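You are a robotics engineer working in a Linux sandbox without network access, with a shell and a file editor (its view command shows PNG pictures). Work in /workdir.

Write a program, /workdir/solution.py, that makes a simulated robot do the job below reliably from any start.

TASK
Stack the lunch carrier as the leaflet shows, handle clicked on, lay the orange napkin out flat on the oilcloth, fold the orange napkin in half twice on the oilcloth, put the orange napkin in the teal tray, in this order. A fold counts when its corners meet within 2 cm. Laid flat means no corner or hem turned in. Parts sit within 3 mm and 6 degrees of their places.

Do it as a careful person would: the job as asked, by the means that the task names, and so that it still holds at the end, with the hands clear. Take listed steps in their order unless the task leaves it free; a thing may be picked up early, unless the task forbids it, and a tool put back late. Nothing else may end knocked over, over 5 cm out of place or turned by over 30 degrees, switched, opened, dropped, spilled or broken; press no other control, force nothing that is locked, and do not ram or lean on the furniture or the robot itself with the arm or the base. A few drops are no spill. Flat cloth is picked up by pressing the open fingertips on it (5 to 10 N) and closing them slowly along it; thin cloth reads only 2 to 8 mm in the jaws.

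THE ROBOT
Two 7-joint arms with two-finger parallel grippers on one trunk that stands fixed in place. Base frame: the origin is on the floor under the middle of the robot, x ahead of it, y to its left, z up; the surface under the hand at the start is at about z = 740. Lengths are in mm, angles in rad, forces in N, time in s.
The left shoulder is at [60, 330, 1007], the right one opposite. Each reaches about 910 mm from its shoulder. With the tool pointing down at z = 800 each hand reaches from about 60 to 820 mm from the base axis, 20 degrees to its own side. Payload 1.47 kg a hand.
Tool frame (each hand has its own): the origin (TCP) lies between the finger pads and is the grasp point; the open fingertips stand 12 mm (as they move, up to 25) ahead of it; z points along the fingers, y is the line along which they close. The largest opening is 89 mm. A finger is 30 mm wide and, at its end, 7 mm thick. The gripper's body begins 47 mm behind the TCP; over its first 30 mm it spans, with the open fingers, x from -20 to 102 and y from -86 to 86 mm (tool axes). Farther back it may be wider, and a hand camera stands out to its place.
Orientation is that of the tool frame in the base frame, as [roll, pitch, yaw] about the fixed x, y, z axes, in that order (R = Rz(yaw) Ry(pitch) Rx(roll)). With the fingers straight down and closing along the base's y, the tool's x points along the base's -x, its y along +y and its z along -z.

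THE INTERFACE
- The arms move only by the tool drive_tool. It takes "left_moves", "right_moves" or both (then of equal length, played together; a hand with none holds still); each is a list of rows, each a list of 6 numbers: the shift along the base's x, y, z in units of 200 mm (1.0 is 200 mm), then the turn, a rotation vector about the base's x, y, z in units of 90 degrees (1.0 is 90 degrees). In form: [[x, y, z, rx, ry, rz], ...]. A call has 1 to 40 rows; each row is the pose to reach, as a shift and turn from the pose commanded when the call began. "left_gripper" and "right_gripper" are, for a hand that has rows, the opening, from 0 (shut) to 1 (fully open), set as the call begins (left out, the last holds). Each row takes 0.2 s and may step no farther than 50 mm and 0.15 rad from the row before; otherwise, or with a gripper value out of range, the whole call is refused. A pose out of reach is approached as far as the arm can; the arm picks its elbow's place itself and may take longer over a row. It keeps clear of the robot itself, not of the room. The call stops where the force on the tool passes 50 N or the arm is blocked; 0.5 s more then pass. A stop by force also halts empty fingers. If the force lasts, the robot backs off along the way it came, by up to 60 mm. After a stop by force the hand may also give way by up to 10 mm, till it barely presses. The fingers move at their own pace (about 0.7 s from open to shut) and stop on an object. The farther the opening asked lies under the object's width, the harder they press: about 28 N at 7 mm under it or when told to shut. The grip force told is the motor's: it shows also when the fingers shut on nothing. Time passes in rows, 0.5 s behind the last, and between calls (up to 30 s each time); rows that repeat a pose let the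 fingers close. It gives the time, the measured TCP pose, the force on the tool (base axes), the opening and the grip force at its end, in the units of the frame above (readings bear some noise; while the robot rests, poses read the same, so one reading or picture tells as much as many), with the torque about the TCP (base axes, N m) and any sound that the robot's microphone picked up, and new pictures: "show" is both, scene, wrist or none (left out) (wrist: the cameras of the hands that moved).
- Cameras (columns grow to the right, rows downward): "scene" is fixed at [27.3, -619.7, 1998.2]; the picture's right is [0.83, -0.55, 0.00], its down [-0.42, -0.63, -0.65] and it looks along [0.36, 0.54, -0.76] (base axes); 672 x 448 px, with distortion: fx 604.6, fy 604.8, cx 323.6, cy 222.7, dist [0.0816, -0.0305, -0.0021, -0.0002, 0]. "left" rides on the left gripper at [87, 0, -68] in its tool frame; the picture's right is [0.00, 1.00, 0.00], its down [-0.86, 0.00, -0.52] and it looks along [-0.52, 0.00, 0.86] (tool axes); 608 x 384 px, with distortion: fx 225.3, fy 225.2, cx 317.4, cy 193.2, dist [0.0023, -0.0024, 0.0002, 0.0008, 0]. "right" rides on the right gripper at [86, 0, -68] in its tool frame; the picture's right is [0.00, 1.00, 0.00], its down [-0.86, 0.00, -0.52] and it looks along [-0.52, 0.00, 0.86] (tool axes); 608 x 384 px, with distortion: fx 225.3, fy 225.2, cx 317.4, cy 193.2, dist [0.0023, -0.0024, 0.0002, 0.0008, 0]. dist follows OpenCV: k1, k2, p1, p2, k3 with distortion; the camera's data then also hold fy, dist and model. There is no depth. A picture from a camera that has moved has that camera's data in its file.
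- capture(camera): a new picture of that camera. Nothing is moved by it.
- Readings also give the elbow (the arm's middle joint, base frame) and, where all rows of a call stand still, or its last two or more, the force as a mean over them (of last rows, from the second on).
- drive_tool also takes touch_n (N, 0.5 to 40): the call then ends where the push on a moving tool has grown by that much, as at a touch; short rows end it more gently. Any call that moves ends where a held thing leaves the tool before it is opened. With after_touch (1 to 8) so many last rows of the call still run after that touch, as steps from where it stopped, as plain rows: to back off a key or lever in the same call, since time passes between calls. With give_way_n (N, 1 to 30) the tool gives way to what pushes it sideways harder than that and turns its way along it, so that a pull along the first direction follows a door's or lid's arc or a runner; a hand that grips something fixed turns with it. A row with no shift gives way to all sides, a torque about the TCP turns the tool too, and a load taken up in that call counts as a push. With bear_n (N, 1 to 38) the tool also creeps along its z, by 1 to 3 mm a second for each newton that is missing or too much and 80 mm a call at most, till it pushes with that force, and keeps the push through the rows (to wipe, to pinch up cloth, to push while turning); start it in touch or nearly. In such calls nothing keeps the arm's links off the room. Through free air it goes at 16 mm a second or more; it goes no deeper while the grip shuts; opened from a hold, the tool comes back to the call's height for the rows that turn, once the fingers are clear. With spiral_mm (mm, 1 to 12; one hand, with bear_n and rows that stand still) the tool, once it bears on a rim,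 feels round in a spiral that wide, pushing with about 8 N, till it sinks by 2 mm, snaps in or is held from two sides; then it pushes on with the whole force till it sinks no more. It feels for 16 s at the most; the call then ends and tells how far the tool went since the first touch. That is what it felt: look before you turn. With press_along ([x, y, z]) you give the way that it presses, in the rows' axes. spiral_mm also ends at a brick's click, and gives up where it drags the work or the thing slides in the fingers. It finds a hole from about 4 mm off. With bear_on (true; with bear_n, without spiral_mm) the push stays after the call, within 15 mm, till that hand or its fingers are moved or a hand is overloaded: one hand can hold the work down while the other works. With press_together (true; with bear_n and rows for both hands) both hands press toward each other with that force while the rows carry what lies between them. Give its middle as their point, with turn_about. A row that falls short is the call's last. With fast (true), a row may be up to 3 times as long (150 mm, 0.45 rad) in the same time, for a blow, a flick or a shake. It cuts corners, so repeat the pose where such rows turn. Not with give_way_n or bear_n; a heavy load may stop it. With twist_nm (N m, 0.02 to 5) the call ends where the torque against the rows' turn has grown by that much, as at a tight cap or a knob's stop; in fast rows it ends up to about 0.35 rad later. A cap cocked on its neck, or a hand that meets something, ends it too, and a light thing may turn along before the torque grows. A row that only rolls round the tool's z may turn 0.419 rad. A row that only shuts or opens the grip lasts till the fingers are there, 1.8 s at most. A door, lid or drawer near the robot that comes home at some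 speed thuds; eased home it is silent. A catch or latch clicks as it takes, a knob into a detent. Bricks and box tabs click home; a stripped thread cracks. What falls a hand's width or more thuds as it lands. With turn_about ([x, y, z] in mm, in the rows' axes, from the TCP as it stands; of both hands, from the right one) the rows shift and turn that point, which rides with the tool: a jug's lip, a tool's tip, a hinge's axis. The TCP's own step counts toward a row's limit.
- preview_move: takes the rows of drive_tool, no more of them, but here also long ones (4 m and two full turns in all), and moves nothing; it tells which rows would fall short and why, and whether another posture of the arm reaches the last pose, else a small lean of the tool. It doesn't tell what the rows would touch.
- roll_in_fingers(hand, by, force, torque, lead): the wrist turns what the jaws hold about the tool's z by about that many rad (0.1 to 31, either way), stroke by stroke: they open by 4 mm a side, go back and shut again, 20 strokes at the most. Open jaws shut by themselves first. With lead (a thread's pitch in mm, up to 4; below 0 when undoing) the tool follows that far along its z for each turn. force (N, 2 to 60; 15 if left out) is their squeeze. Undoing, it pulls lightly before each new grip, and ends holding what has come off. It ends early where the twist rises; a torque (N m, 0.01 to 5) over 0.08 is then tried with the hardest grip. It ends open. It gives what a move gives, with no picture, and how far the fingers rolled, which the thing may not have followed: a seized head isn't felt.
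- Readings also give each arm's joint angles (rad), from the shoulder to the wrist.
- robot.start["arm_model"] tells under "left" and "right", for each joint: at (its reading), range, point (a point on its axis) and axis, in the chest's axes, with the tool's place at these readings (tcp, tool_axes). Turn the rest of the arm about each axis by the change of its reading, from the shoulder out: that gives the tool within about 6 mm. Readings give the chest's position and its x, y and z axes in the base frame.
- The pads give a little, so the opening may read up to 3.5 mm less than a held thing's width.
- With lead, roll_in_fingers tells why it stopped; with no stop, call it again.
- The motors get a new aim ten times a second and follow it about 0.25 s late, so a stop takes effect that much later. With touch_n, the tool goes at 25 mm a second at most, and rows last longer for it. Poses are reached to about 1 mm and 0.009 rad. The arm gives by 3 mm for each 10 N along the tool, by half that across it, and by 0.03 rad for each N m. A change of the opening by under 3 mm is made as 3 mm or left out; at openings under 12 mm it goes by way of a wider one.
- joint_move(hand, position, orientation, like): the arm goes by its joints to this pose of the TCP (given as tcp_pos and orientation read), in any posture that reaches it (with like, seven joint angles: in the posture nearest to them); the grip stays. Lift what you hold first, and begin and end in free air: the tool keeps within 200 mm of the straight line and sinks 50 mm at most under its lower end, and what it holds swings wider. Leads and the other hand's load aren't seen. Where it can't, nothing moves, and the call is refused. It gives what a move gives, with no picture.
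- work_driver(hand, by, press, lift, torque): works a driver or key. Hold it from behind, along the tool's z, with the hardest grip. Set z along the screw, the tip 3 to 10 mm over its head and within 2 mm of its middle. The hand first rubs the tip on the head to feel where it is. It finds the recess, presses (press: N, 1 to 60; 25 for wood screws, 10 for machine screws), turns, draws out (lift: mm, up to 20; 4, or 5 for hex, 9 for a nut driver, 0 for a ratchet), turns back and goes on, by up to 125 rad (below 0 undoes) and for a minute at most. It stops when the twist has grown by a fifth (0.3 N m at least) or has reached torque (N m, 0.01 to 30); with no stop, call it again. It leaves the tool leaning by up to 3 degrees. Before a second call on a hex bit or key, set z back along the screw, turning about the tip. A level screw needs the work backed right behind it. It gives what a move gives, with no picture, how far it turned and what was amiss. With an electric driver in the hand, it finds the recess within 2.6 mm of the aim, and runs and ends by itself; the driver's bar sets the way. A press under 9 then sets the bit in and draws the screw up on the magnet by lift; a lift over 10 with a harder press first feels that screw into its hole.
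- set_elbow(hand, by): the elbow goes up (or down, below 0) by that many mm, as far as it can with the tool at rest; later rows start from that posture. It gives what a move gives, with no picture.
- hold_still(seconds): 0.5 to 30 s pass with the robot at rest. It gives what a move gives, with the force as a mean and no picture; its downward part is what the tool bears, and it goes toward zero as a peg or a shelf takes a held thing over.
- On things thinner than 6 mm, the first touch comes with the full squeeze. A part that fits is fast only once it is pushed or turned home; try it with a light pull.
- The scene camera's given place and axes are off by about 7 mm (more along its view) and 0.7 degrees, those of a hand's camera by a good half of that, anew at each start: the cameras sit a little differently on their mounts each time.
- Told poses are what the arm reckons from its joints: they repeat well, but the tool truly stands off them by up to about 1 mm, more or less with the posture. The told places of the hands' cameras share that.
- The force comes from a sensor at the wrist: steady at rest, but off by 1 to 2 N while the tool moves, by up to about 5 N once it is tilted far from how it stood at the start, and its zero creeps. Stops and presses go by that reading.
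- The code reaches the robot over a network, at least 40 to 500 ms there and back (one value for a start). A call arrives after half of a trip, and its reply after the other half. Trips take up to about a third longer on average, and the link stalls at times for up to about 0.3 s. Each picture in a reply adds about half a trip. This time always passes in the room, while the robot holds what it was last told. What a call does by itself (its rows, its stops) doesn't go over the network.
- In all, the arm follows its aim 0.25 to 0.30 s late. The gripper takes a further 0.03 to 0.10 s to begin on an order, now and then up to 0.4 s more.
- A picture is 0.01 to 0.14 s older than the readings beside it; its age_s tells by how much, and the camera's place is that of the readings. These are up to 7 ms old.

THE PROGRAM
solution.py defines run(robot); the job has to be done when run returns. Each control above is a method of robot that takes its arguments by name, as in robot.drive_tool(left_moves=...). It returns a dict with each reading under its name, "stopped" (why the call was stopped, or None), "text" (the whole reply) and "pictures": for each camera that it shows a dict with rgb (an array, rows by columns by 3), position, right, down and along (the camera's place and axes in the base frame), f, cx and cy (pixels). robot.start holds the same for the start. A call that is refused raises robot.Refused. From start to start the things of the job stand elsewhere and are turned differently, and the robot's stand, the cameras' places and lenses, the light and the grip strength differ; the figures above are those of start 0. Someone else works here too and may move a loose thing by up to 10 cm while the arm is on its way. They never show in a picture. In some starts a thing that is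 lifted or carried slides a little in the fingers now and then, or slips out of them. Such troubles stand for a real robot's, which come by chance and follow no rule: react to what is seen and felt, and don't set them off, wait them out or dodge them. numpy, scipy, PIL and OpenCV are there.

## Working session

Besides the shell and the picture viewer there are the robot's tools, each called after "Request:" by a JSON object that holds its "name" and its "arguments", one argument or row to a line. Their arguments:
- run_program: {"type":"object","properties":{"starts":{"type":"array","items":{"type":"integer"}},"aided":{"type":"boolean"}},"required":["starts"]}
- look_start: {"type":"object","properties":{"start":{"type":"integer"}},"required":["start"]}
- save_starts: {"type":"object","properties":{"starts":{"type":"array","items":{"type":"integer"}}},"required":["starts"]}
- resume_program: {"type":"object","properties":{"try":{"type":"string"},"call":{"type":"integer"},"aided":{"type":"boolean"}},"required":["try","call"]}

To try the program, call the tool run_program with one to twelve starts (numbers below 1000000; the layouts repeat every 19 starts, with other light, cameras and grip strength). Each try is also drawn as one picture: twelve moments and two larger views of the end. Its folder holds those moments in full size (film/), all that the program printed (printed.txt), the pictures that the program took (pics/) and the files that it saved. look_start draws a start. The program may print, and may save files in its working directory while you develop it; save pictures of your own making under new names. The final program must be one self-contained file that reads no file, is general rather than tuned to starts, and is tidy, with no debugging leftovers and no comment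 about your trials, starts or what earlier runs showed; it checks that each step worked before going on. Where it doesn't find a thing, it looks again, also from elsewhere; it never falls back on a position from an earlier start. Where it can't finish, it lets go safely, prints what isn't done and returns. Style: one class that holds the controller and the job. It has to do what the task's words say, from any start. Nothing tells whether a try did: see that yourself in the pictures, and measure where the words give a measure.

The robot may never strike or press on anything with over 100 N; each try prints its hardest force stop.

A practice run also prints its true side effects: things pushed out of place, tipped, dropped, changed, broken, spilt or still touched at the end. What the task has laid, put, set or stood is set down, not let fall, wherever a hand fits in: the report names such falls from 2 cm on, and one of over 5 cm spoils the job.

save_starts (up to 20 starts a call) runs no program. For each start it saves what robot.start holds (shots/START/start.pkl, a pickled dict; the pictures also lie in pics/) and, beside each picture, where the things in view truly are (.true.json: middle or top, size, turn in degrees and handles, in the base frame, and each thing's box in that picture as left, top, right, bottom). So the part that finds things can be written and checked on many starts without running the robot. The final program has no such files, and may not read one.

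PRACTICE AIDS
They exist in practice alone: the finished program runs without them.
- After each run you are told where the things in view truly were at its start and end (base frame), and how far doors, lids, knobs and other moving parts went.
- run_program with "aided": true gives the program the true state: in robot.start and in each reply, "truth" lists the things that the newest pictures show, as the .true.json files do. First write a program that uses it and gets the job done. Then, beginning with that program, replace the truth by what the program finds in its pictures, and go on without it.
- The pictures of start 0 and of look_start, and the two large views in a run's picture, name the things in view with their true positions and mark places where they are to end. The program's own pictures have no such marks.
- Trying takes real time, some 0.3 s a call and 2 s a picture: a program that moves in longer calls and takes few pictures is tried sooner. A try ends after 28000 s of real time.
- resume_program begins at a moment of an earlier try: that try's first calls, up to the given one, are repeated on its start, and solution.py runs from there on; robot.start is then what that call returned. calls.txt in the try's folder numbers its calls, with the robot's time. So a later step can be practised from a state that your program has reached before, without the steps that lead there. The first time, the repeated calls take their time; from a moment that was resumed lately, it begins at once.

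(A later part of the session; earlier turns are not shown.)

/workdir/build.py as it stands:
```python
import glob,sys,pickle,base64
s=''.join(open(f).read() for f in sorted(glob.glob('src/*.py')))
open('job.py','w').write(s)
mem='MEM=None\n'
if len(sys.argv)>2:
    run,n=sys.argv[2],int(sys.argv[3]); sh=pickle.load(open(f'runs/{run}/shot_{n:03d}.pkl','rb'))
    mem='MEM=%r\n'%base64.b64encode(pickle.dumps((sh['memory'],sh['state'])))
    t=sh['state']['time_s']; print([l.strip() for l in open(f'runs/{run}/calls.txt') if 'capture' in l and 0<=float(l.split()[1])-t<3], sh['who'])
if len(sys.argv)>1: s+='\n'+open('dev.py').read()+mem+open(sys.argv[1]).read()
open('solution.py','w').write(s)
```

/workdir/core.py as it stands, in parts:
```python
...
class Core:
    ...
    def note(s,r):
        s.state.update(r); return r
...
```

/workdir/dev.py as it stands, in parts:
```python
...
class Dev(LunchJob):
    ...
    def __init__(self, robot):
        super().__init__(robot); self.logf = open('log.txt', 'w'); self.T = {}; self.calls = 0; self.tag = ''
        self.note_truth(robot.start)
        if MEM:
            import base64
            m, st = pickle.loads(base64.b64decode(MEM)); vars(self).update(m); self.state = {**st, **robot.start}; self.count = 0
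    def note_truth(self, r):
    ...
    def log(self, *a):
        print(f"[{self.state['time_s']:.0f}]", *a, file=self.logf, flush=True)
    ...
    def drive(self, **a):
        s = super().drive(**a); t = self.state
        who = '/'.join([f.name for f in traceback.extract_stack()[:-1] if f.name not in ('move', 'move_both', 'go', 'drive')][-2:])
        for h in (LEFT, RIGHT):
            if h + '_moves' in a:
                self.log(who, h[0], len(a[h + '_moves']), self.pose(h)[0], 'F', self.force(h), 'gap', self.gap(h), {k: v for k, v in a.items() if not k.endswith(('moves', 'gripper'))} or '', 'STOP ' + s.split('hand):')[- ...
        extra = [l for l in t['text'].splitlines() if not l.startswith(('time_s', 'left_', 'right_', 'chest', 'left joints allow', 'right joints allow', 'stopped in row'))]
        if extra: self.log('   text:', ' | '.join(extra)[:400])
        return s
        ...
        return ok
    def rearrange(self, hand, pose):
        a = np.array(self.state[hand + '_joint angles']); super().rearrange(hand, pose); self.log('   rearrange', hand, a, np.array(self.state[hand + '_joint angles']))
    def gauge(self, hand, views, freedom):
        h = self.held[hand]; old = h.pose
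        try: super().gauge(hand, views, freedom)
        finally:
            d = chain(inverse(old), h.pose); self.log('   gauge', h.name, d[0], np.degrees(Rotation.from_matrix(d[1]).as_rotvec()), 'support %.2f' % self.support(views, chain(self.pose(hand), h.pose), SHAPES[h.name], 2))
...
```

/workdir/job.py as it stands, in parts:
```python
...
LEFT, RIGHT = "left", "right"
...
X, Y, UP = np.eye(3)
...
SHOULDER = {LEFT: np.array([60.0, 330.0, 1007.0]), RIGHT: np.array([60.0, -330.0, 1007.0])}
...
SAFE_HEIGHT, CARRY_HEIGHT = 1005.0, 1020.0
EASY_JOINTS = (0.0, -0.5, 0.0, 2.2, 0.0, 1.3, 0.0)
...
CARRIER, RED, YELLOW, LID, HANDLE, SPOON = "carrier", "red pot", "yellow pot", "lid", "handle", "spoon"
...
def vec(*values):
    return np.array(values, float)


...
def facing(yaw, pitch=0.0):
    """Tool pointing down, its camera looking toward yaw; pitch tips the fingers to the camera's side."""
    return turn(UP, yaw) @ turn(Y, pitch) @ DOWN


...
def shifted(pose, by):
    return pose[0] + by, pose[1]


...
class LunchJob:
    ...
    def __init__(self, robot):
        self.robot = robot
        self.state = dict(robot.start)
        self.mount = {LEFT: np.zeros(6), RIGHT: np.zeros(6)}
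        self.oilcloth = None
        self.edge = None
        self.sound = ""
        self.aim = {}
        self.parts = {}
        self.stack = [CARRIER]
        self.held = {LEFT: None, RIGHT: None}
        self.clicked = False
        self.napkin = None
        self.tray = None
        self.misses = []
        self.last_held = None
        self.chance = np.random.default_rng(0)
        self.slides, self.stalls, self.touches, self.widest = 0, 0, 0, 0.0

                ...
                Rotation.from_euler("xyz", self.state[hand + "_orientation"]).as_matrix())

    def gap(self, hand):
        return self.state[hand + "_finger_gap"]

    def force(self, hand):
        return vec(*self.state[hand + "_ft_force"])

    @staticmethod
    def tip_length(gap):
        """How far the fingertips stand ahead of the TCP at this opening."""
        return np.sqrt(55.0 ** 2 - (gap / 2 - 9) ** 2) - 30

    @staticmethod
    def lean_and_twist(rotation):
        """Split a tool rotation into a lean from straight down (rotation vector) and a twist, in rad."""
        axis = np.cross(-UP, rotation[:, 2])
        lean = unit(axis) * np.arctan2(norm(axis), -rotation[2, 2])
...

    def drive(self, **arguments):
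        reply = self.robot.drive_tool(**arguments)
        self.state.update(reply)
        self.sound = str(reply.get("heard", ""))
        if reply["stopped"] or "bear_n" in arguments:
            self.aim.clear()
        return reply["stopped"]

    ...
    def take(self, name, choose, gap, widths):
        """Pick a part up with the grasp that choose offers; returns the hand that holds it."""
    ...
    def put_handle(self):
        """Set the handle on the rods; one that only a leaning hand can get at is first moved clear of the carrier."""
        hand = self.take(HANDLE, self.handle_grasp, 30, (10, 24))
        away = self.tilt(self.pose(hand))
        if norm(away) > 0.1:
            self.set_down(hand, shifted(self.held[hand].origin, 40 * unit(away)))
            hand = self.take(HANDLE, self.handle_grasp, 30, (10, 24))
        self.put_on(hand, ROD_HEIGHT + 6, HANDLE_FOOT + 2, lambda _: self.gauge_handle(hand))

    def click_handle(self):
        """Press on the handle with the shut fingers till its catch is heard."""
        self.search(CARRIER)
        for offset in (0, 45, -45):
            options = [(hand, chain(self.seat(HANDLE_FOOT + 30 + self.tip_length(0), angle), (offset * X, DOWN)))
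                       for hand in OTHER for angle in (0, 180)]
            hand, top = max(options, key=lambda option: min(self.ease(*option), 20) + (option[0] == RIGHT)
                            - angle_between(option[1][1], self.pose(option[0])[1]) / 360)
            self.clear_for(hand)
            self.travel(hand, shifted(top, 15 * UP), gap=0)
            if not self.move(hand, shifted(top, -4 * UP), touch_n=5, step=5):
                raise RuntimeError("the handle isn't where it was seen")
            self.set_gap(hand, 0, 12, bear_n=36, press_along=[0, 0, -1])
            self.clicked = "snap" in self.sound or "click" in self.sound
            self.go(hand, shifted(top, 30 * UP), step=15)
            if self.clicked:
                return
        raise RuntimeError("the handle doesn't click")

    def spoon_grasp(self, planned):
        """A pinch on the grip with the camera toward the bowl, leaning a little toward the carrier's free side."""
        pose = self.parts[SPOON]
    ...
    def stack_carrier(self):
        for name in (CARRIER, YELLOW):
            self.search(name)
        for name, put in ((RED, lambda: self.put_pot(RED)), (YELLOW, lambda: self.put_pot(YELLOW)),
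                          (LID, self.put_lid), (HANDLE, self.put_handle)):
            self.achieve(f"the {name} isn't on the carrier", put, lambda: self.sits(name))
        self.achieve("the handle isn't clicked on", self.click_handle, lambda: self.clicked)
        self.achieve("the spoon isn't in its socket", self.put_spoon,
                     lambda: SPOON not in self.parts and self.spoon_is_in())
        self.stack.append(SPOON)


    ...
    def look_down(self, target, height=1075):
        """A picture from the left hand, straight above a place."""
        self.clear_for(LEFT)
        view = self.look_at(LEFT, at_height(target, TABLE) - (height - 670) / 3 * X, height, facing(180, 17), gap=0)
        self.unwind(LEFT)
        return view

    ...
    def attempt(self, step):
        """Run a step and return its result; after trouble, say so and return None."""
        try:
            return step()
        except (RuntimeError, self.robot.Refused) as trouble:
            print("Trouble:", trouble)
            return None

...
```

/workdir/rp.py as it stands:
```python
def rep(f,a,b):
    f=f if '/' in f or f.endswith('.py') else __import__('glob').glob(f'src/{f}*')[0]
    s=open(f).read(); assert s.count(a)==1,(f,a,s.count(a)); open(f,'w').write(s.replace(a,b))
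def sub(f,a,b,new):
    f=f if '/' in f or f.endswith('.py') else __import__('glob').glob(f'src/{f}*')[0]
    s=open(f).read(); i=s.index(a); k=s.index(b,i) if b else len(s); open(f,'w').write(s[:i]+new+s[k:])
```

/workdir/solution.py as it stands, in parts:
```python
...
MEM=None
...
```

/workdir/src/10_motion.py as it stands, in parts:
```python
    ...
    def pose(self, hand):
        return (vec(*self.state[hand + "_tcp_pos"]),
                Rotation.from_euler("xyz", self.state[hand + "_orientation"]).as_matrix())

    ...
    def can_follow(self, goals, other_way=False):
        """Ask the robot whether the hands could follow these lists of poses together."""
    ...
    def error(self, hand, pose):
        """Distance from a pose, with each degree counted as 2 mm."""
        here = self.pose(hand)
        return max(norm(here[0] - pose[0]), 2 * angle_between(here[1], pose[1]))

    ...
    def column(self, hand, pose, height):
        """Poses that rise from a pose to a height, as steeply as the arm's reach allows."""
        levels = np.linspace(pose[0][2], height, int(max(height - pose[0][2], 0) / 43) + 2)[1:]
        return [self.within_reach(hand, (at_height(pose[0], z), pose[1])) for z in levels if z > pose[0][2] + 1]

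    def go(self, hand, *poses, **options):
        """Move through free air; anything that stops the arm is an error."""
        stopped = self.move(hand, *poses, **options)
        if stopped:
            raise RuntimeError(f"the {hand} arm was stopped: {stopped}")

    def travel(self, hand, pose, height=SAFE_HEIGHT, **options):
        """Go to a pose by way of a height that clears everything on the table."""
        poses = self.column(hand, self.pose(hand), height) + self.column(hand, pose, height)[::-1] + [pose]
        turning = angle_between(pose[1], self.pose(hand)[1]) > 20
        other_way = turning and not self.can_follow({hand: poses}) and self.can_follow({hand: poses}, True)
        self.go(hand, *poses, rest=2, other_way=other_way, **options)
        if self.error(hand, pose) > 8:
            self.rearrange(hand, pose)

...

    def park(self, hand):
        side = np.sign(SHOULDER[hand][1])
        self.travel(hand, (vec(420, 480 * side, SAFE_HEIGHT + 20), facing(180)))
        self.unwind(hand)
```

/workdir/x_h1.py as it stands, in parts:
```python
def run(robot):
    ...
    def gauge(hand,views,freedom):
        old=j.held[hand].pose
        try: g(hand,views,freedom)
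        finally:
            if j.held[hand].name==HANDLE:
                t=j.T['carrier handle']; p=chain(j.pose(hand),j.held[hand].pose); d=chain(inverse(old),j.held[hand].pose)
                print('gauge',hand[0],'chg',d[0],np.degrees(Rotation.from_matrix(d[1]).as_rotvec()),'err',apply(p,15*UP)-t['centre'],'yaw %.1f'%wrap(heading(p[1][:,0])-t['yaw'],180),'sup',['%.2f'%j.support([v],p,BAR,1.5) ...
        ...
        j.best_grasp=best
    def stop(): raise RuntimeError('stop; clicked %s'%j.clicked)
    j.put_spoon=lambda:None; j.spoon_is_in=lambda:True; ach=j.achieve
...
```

```bash
cd /workdir && grep -h -A1 "attempt/click_handle r .*touch_n\|click_handle/set_gap" runs/07[67]_start*/log.txt runs/067_start*/log.txt | grep -v "joints allow\|^--" | sed -e 's/  */ /g' -e 's/ j \[.*//' -e 's/STOP the force.*/STOP/' | grep -v "attempt/click_handle r [0-9]* \[[^]]*\] F \[[^]]*\] gap [0-9.]* *$" | cut -c1-150 | head -90
```

```text
[247] attempt/click_handle r 4 [564. -29.7 972.9] F [ 0.2 -0.1 0.8] gap 0.0 {'touch_n': 5} STOP
[250] click_handle/set_gap r 12 [565.3 -29.4 972. ] F [-10.8 -2.9 36.6] gap 0.0 {'bear_n': 36, 'press_along': [0, 0, -1]}
[250] text: heard: snap
[257] attempt/click_handle r 4 [559.7 37. 973.2] F [-0.4 -0.3 0.5] gap 0.0 {'touch_n': 5} STOP
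[260] click_handle/set_gap r 12 [560.8 37.3 972.1] F [-9.9 -5.4 36.6] gap 0.0 {'bear_n': 36, 'press_along': [0, 0, -1]}
[260] text: heard: snap
[204] attempt/click_handle r 4 [568. 25.2 973. ] F [0. 0.3 0.2] gap 0.0 {'touch_n': 5} STOP
[208] click_handle/set_gap r 12 [568.2 25.5 971.6] F [-4.3 -6.9 36.1] gap 0.0 {'bear_n': 36, 'press_along': [0, 0, -1]}
[208] text: heard: snap
[221] attempt/click_handle r 4 [563.9 28.3 973.5] F [-0.2 0.3 0.6] gap 0.0 {'touch_n': 5} STOP
[224] click_handle/set_gap r 12 [564.7 28.7 972. ] F [-10. -3. 35.7] gap 0.0 {'bear_n': 36, 'press_along': [0, 0, -1]}
[224] text: heard: snap
[205] attempt/click_handle r 4 [564.5 -38.5 973.3] F [-0.1 0. 0.8] gap 0.0 {'touch_n': 5} STOP
[208] click_handle/set_gap r 12 [566.7 -37.2 972.3] F [-9.5 -6.3 36.1] gap 0.0 {'bear_n': 36, 'press_along': [0, 0, -1]}
[208] text: heard: snap
[384] attempt/click_handle r 4 [563.9 4.9 972.7] F [0.3 0. 0.9] gap 0.0 {'touch_n': 5} STOP
[387] click_handle/set_gap r 12 [564.3 5.4 971.5] F [-4.8 -8.5 34.6] gap 0.0 {'bear_n': 36, 'press_along': [0, 0, -1]}
[387] text: heard: snap
[220] attempt/click_handle r 4 [531.4 23. 973.3] F [-0.4 -0.2 1.4] gap 0.0 {'touch_n': 5} STOP
[223] click_handle/set_gap r 12 [532.8 24.1 972. ] F [-8.3 -7.7 35.6] gap 0.0 {'bear_n': 36, 'press_along': [0, 0, -1]}
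[223] text: heard: snap
[186] attempt/click_handle r 4 [565.5 2.1 973.1] F [0.1 0.1 0.8] gap 0.0 {'touch_n': 5} STOP
[189] click_handle/set_gap r 12 [566.7 3.1 972.1] F [-9.9 -5.7 35.6] gap 0.0 {'bear_n': 36, 'press_along': [0, 0, -1]}
[189] text: heard: snap
[229] attempt/click_handle r 4 [562.7 36.1 972.9] F [-0.1 -0.1 0.5] gap 0.0 {'touch_n': 5} STOP
[232] click_handle/set_gap r 12 [563.2 36.5 971.9] F [-9.8 -6.5 37. ] gap 0.0 {'bear_n': 36, 'press_along': [0, 0, -1]}
[232] text: heard: snap
[239] attempt/click_handle r 21 [581. -72.6 974.7] F [-0.6 -0.1 1.9] gap 0.0 {'touch_n': 5} STOP
[239] text: stops so far: 1, the hardest at 61 N
[242] click_handle/set_gap r 12 [579.2 -71.7 973.2] F [-4.5 -2.8 35.1] gap 1.1 {'bear_n': 36, 'press_along': [0, 0, -1]}
[242] text: stops so far: 1, the hardest at 61 N
[258] attempt/click_handle r 4 [563.6 -75.9 966.9] F [0.1 0. 0. ] gap 0.0 {'touch_n': 5}
[258] text: stops so far: 1, the hardest at 61 N
[271] attempt/click_handle r 4 [552.7 -14.8 971.7] F [-0.3 0. 0.6] gap 0.0 {'touch_n': 5} STOP
[271] text: stops so far: 1, the hardest at 61 N
[274] click_handle/set_gap r 12 [553.5 -13.4 971.6] F [-8.6 -7.2 36. ] gap 0.0 {'bear_n': 36, 'press_along': [0, 0, -1]}
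[274] text: stops so far: 1, the hardest at 61 N
[280] attempt/click_handle r 4 [543.6 -58.3 971.7] F [-0.7 0. 0.7] gap 0.0 {'touch_n': 5} STOP
[280] text: stops so far: 1, the hardest at 61 N
[284] click_handle/set_gap r 12 [544.9 -58.3 971.2] F [-11.1 -9.3 35.4] gap 0.0 {'bear_n': 36, 'press_along': [0, 0, -1]}
[284] text: stops so far: 1, the hardest at 61 N
[290] attempt/click_handle r 4 [561.4 29.6 971.5] F [-0.2 0.1 1.1] gap 0.0 {'touch_n': 5} STOP
[290] text: stops so far: 1, the hardest at 61 N
[294] click_handle/set_gap r 12 [562.1 32.5 971.5] F [-4.7 -4.1 36. ] gap 0.0 {'bear_n': 36, 'press_along': [0, 0, -1]}
[294] text: stops so far: 1, the hardest at 61 N
[309] attempt/click_handle r 4 [553.7 -13. 971.7] F [-0.2 0.1 0.6] gap 0.0 {'touch_n': 5} STOP
[309] text: stops so far: 1, the hardest at 61 N
[312] click_handle/set_gap r 12 [554.3 -11.9 971.6] F [-9.6 -6.3 36.3] gap 0.0 {'bear_n': 36, 'press_along': [0, 0, -1]}
[312] text: stops so far: 1, the hardest at 61 N
[318] attempt/click_handle r 4 [544.8 -58.8 971.6] F [-0.2 0. 0.5] gap 0.0 {'touch_n': 5} STOP
[318] text: stops so far: 1, the hardest at 61 N
[322] click_handle/set_gap r 12 [545.5 -58.4 971.4] F [-12.2 -8.4 36.3] gap 0.0 {'bear_n': 36, 'press_along': [0, 0, -1]}
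[322] text: stops so far: 1, the hardest at 61 N
[328] attempt/click_handle r 4 [561.2 30.4 971.8] F [-0.6 0.2 1.5] gap 0.0 {'touch_n': 5} STOP
[328] text: stops so far: 1, the hardest at 61 N
[332] click_handle/set_gap r 12 [562.9 33.4 971.4] F [-4.9 -3.6 36.9] gap 0.0 {'bear_n': 36, 'press_along': [0, 0, -1]}
[332] text: stops so far: 1, the hardest at 61 N
[346] attempt/click_handle r 4 [554.3 -13.3 971.6] F [-0.1 0.1 0.4] gap 0.0 {'touch_n': 5} STOP
[346] text: stops so far: 1, the hardest at 61 N
[350] click_handle/set_gap r 12 [555.4 -12.4 971.7] F [-9.9 -6.2 35.5] gap 0.0 {'bear_n': 36, 'press_along': [0, 0, -1]}
[350] text: stops so far: 1, the hardest at 61 N
[356] attempt/click_handle r 4 [545.3 -57.7 971.5] F [0. 0.2 0.6] gap 0.0 {'touch_n': 5} STOP
[356] text: stops so far: 1, the hardest at 61 N
[359] click_handle/set_gap r 12 [547.2 -57.2 971.2] F [-11.5 -8.5 35.4] gap 0.0 {'bear_n': 36, 'press_along': [0, 0, -1]}
[359] text: stops so far: 1, the hardest at 61 N
[366] attempt/click_handle r 4 [563.1 31.3 971.6] F [ 0. -0.1 1.1] gap 0.0 {'touch_n': 5} STOP
[366] text: stops so far: 1, the hardest at 61 N
[370] click_handle/set_gap r 12 [564. 34.6 971.3] F [-4.8 -3.3 36.3] gap 0.0 {'bear_n': 36, 'press_along': [0, 0, -1]}
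[370] text: stops so far: 1, the hardest at 61 N
[385] attempt/click_handle r 4 [554.6 -12.8 971.7] F [-0.1 0.2 0.9] gap 0.0 {'touch_n': 5} STOP
[385] text: stops so far: 1, the hardest at 61 N
[388] click_handle/set_gap r 12 [555.2 -11.6 971.4] F [-9.3 -6.9 36.1] gap 0.0 {'bear_n': 36, 'press_along': [0, 0, -1]}
[388] text: stops so far: 1, the hardest at 61 N
[394] attempt/click_handle r 4 [546. -57. 971.6] F [-0.3 0.1 0.9] gap 0.0 {'touch_n': 5} STOP
[394] text: stops so far: 1, the hardest at 61 N
[397] click_handle/set_gap r 12 [547.5 -56.7 971.4] F [-11.9 -7.7 35.6] gap 0.0 {'bear_n': 36, 'press_along': [0, 0, -1]}
[397] text: stops so far: 1, the hardest at 61 N
[404] attempt/click_handle r 4 [562.9 30.8 971.5] F [-0.7 0.1 1.1] gap 0.0 {'touch_n': 5} STOP
[404] text: stops so far: 1, the hardest at 61 N
[407] click_handle/set_gap r 12 [564.5 33.4 971.4] F [-4.9 -4. 36. ] gap 0.0 {'bear_n': 36, 'press_along': [0, 0, -1]}
[407] text: stops so far: 1, the hardest at 61 N
[255] attempt/click_handle r 4 [561.1 35.7 973.1] F [-0.2 -0.3 0.8] gap 0.0 {'touch_n': 5} STOP
[255] text: stops so far: 1, the hardest at 50 N
[258] click_handle/set_gap r 12 [561.8 36.8 972.1] F [-9.2 -6.8 35.7] gap 0.0 {'bear_n': 36, 'press_along': [0, 0, -1]}
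[258] text: heard: snap | stops so far: 1, the hardest at 50 N
[192] attempt/click_handle r 4 [564.8 -10.7 973.2] F [0. 0.2 0.5] gap 0.0 {'touch_n': 5} STOP
[195] click_handle/set_gap r 12 [567.3 -9.9 972.6] F [-9.6 -4.9 35.4] gap 0.0 {'bear_n': 36, 'press_along': [0, 0, -1]}
[195] text: heard: snap
[194] attempt/click_handle r 4 [564. 48.5 972.8] F [-0.2 0. 0.8] gap 0.0 {'touch_n': 5} STOP
[197] click_handle/set_gap r 12 [564.4 49.5 971.8] F [-7.9 -8.6 35.9] gap 0.0 {'bear_n': 36, 'press_along': [0, 0, -1]}
```

```bash
cd /workdir && cat rp.py && python - <<'E'
from rp import *
sub('10','    def travel(self, hand, pose','@@END@@' if False else '    def park(self, hand):','''    def rise(self, hand, height):
        """Lift the hand in a call of its own: at the start of a long move the elbow may swing and the tool dip."""
        self.go(hand, *self.column(hand, self.pose(hand), height))

    def lead(self, hand, poses, **options):
        """Go through poses in free air if the arm can, with its wrist turning either way; returns whether it did."""
        for other_way in (False, True):
            if self.can_follow({hand: poses}, other_way):
                self.go(hand, *poses, rest=2, other_way=other_way, **options)
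                return self.error(hand, poses[-1]) < 8
        return False

    def travel(self, hand, pose, height=SAFE_HEIGHT, **options):
        """Go to a pose by way of a height that clears everything on the table; if need be, from a fresh posture."""
        self.rise(hand, height)
        poses = self.column(hand, pose, height)[::-1] + [pose]
        if self.is_flipped(hand) and not self.held[hand] or not self.lead(hand, poses, **options):
            self.park(hand, height)
            if not self.lead(hand, poses, **options):
                raise RuntimeError(f"the {hand} arm can't get where it should")

    def is_flipped(self, hand):
        return self.state[hand + "_joint angles"][5] < 0

    def unwind(self, hand, pose):
        """Let an arm whose elbow has wandered or whose wrist has flipped take its easiest posture, far from all things."""
        if abs(self.state[hand + "_joint angles"][2]) > 0.45 or self.is_flipped(hand) or self.error(hand, pose) > 8:
            orientation = Rotation.from_matrix(pose[1]).as_euler("xyz").tolist()
            self.attempt(lambda: self.note(self.robot.joint_move(
                hand=hand, position=pose[0].tolist(), orientation=orientation, like=list(EASY_JOINTS))))

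''')
E
grep -n "def park" -A6 src/10_motion.py
```

```text
def rep(f,a,b):
    f=f if '/' in f or f.endswith('.py') else __import__('glob').glob(f'src/{f}*')[0]
    s=open(f).read(); assert s.count(a)==1,(f,a,s.count(a)); open(f,'w').write(s.replace(a,b))
def sub(f,a,b,new):
    f=f if '/' in f or f.endswith('.py') else __import__('glob').glob(f'src/{f}*')[0]
    s=open(f).read(); i=s.index(a); k=s.index(b,i) if b else len(s); open(f,'w').write(s[:i]+new+s[k:])
188:    def park(self, hand):
189-        side = np.sign(SHOULDER[hand][1])
190-        self.travel(hand, (vec(420, 480 * side, SAFE_HEIGHT + 20), facing(180)))
191-        self.unwind(hand)
192-
```

```bash
cd /workdir && python - <<'E'
from rp import *
sub('10','    def park(self, hand):',None,'''    def park(self, hand, height=SAFE_HEIGHT):
        pose = vec(420, 480 * np.sign(SHOULDER[hand][1]), max(height, SAFE_HEIGHT + 20)), facing(180)
        self.rise(hand, height)
        if not self.lead(hand, [pose]):
            self.go(hand, pose)
        self.unwind(hand, pose)
''')
sub('10','    def drive(self, **arguments):','    @staticmethod\n    def as_rows','''    def note(self, reply):
        self.state.update(reply)
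        self.sounds += str(reply.get("heard", ""))
        return reply["stopped"]

    def drive(self, **arguments):
        stopped = self.note(self.robot.drive_tool(**arguments))
        if stopped or "bear_n" in arguments:
            self.aim.clear()
        return stopped

''')
rep('00','        self.sound = ""\n','        self.sounds = ""\n')
rep('00','        self.clicked = False\n','')
rep('80','''        self.unwind(LEFT)
''','''        self.unwind(LEFT, self.pose(LEFT))
''')
rep('50','''        hand = self.take(HANDLE, self.handle_grasp, 30, (10, 24))
        away =''','''        hand = self.take(HANDLE, self.handle_grasp, 30, (10, 24))
        self.sounds = ""
        away =''')
rep('50','''            self.clicked = "snap" in self.sound or "click" in self.sound
            self.go(hand, shifted(top, 30 * UP), step=15)
            if self.clicked:
                return
        raise RuntimeError("the handle doesn't click")
''','''            self.go(hand, shifted(top, 30 * UP), step=15)
            if self.has_clicked():
                return

    def has_clicked(self):
        return "snap" in self.sounds or "click" in self.sounds
''')
rep('50','self.click_handle, lambda: self.clicked)','self.click_handle, self.has_clicked)')
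sub('dev.py','    def rearrange(self','    def gauge(self','''    def unwind(self, hand, pose):
        a = np.array(self.state[hand + '_joint angles']); super().unwind(hand, pose); b = np.array(self.state[hand + '_joint angles'])
        if abs(a - b).max() > 0.01: self.log('   rearrange', hand, a, b, self.state['stopped'], 'err %.0f' % self.error(hand, pose))
''')
rep('dev.py',"if f.name not in ('move', 'move_both', 'go', 'drive')]","if f.name not in ('move', 'move_both', 'go', 'drive', 'lead')]")
rep('dev.py',"m, st = pickle.loads(base64.b64decode(MEM)); vars","m, st = pickle.loads(base64.b64decode(MEM)); m.pop('clicked', 0); vars")
rep('x_h1.py',"j.clicked","j.has_clicked()")
E
grep -n "rearrange\|clicked\|\.sound\b" src/*.py; python build.py x_full.py && python -c "import solution"
```

```text
src/50_carrier.py:258:            if self.has_clicked():
src/50_carrier.py:261:    def has_clicked(self):
src/50_carrier.py:348:        self.achieve("the handle isn't clicked on", self.click_handle, self.has_clicked)
```

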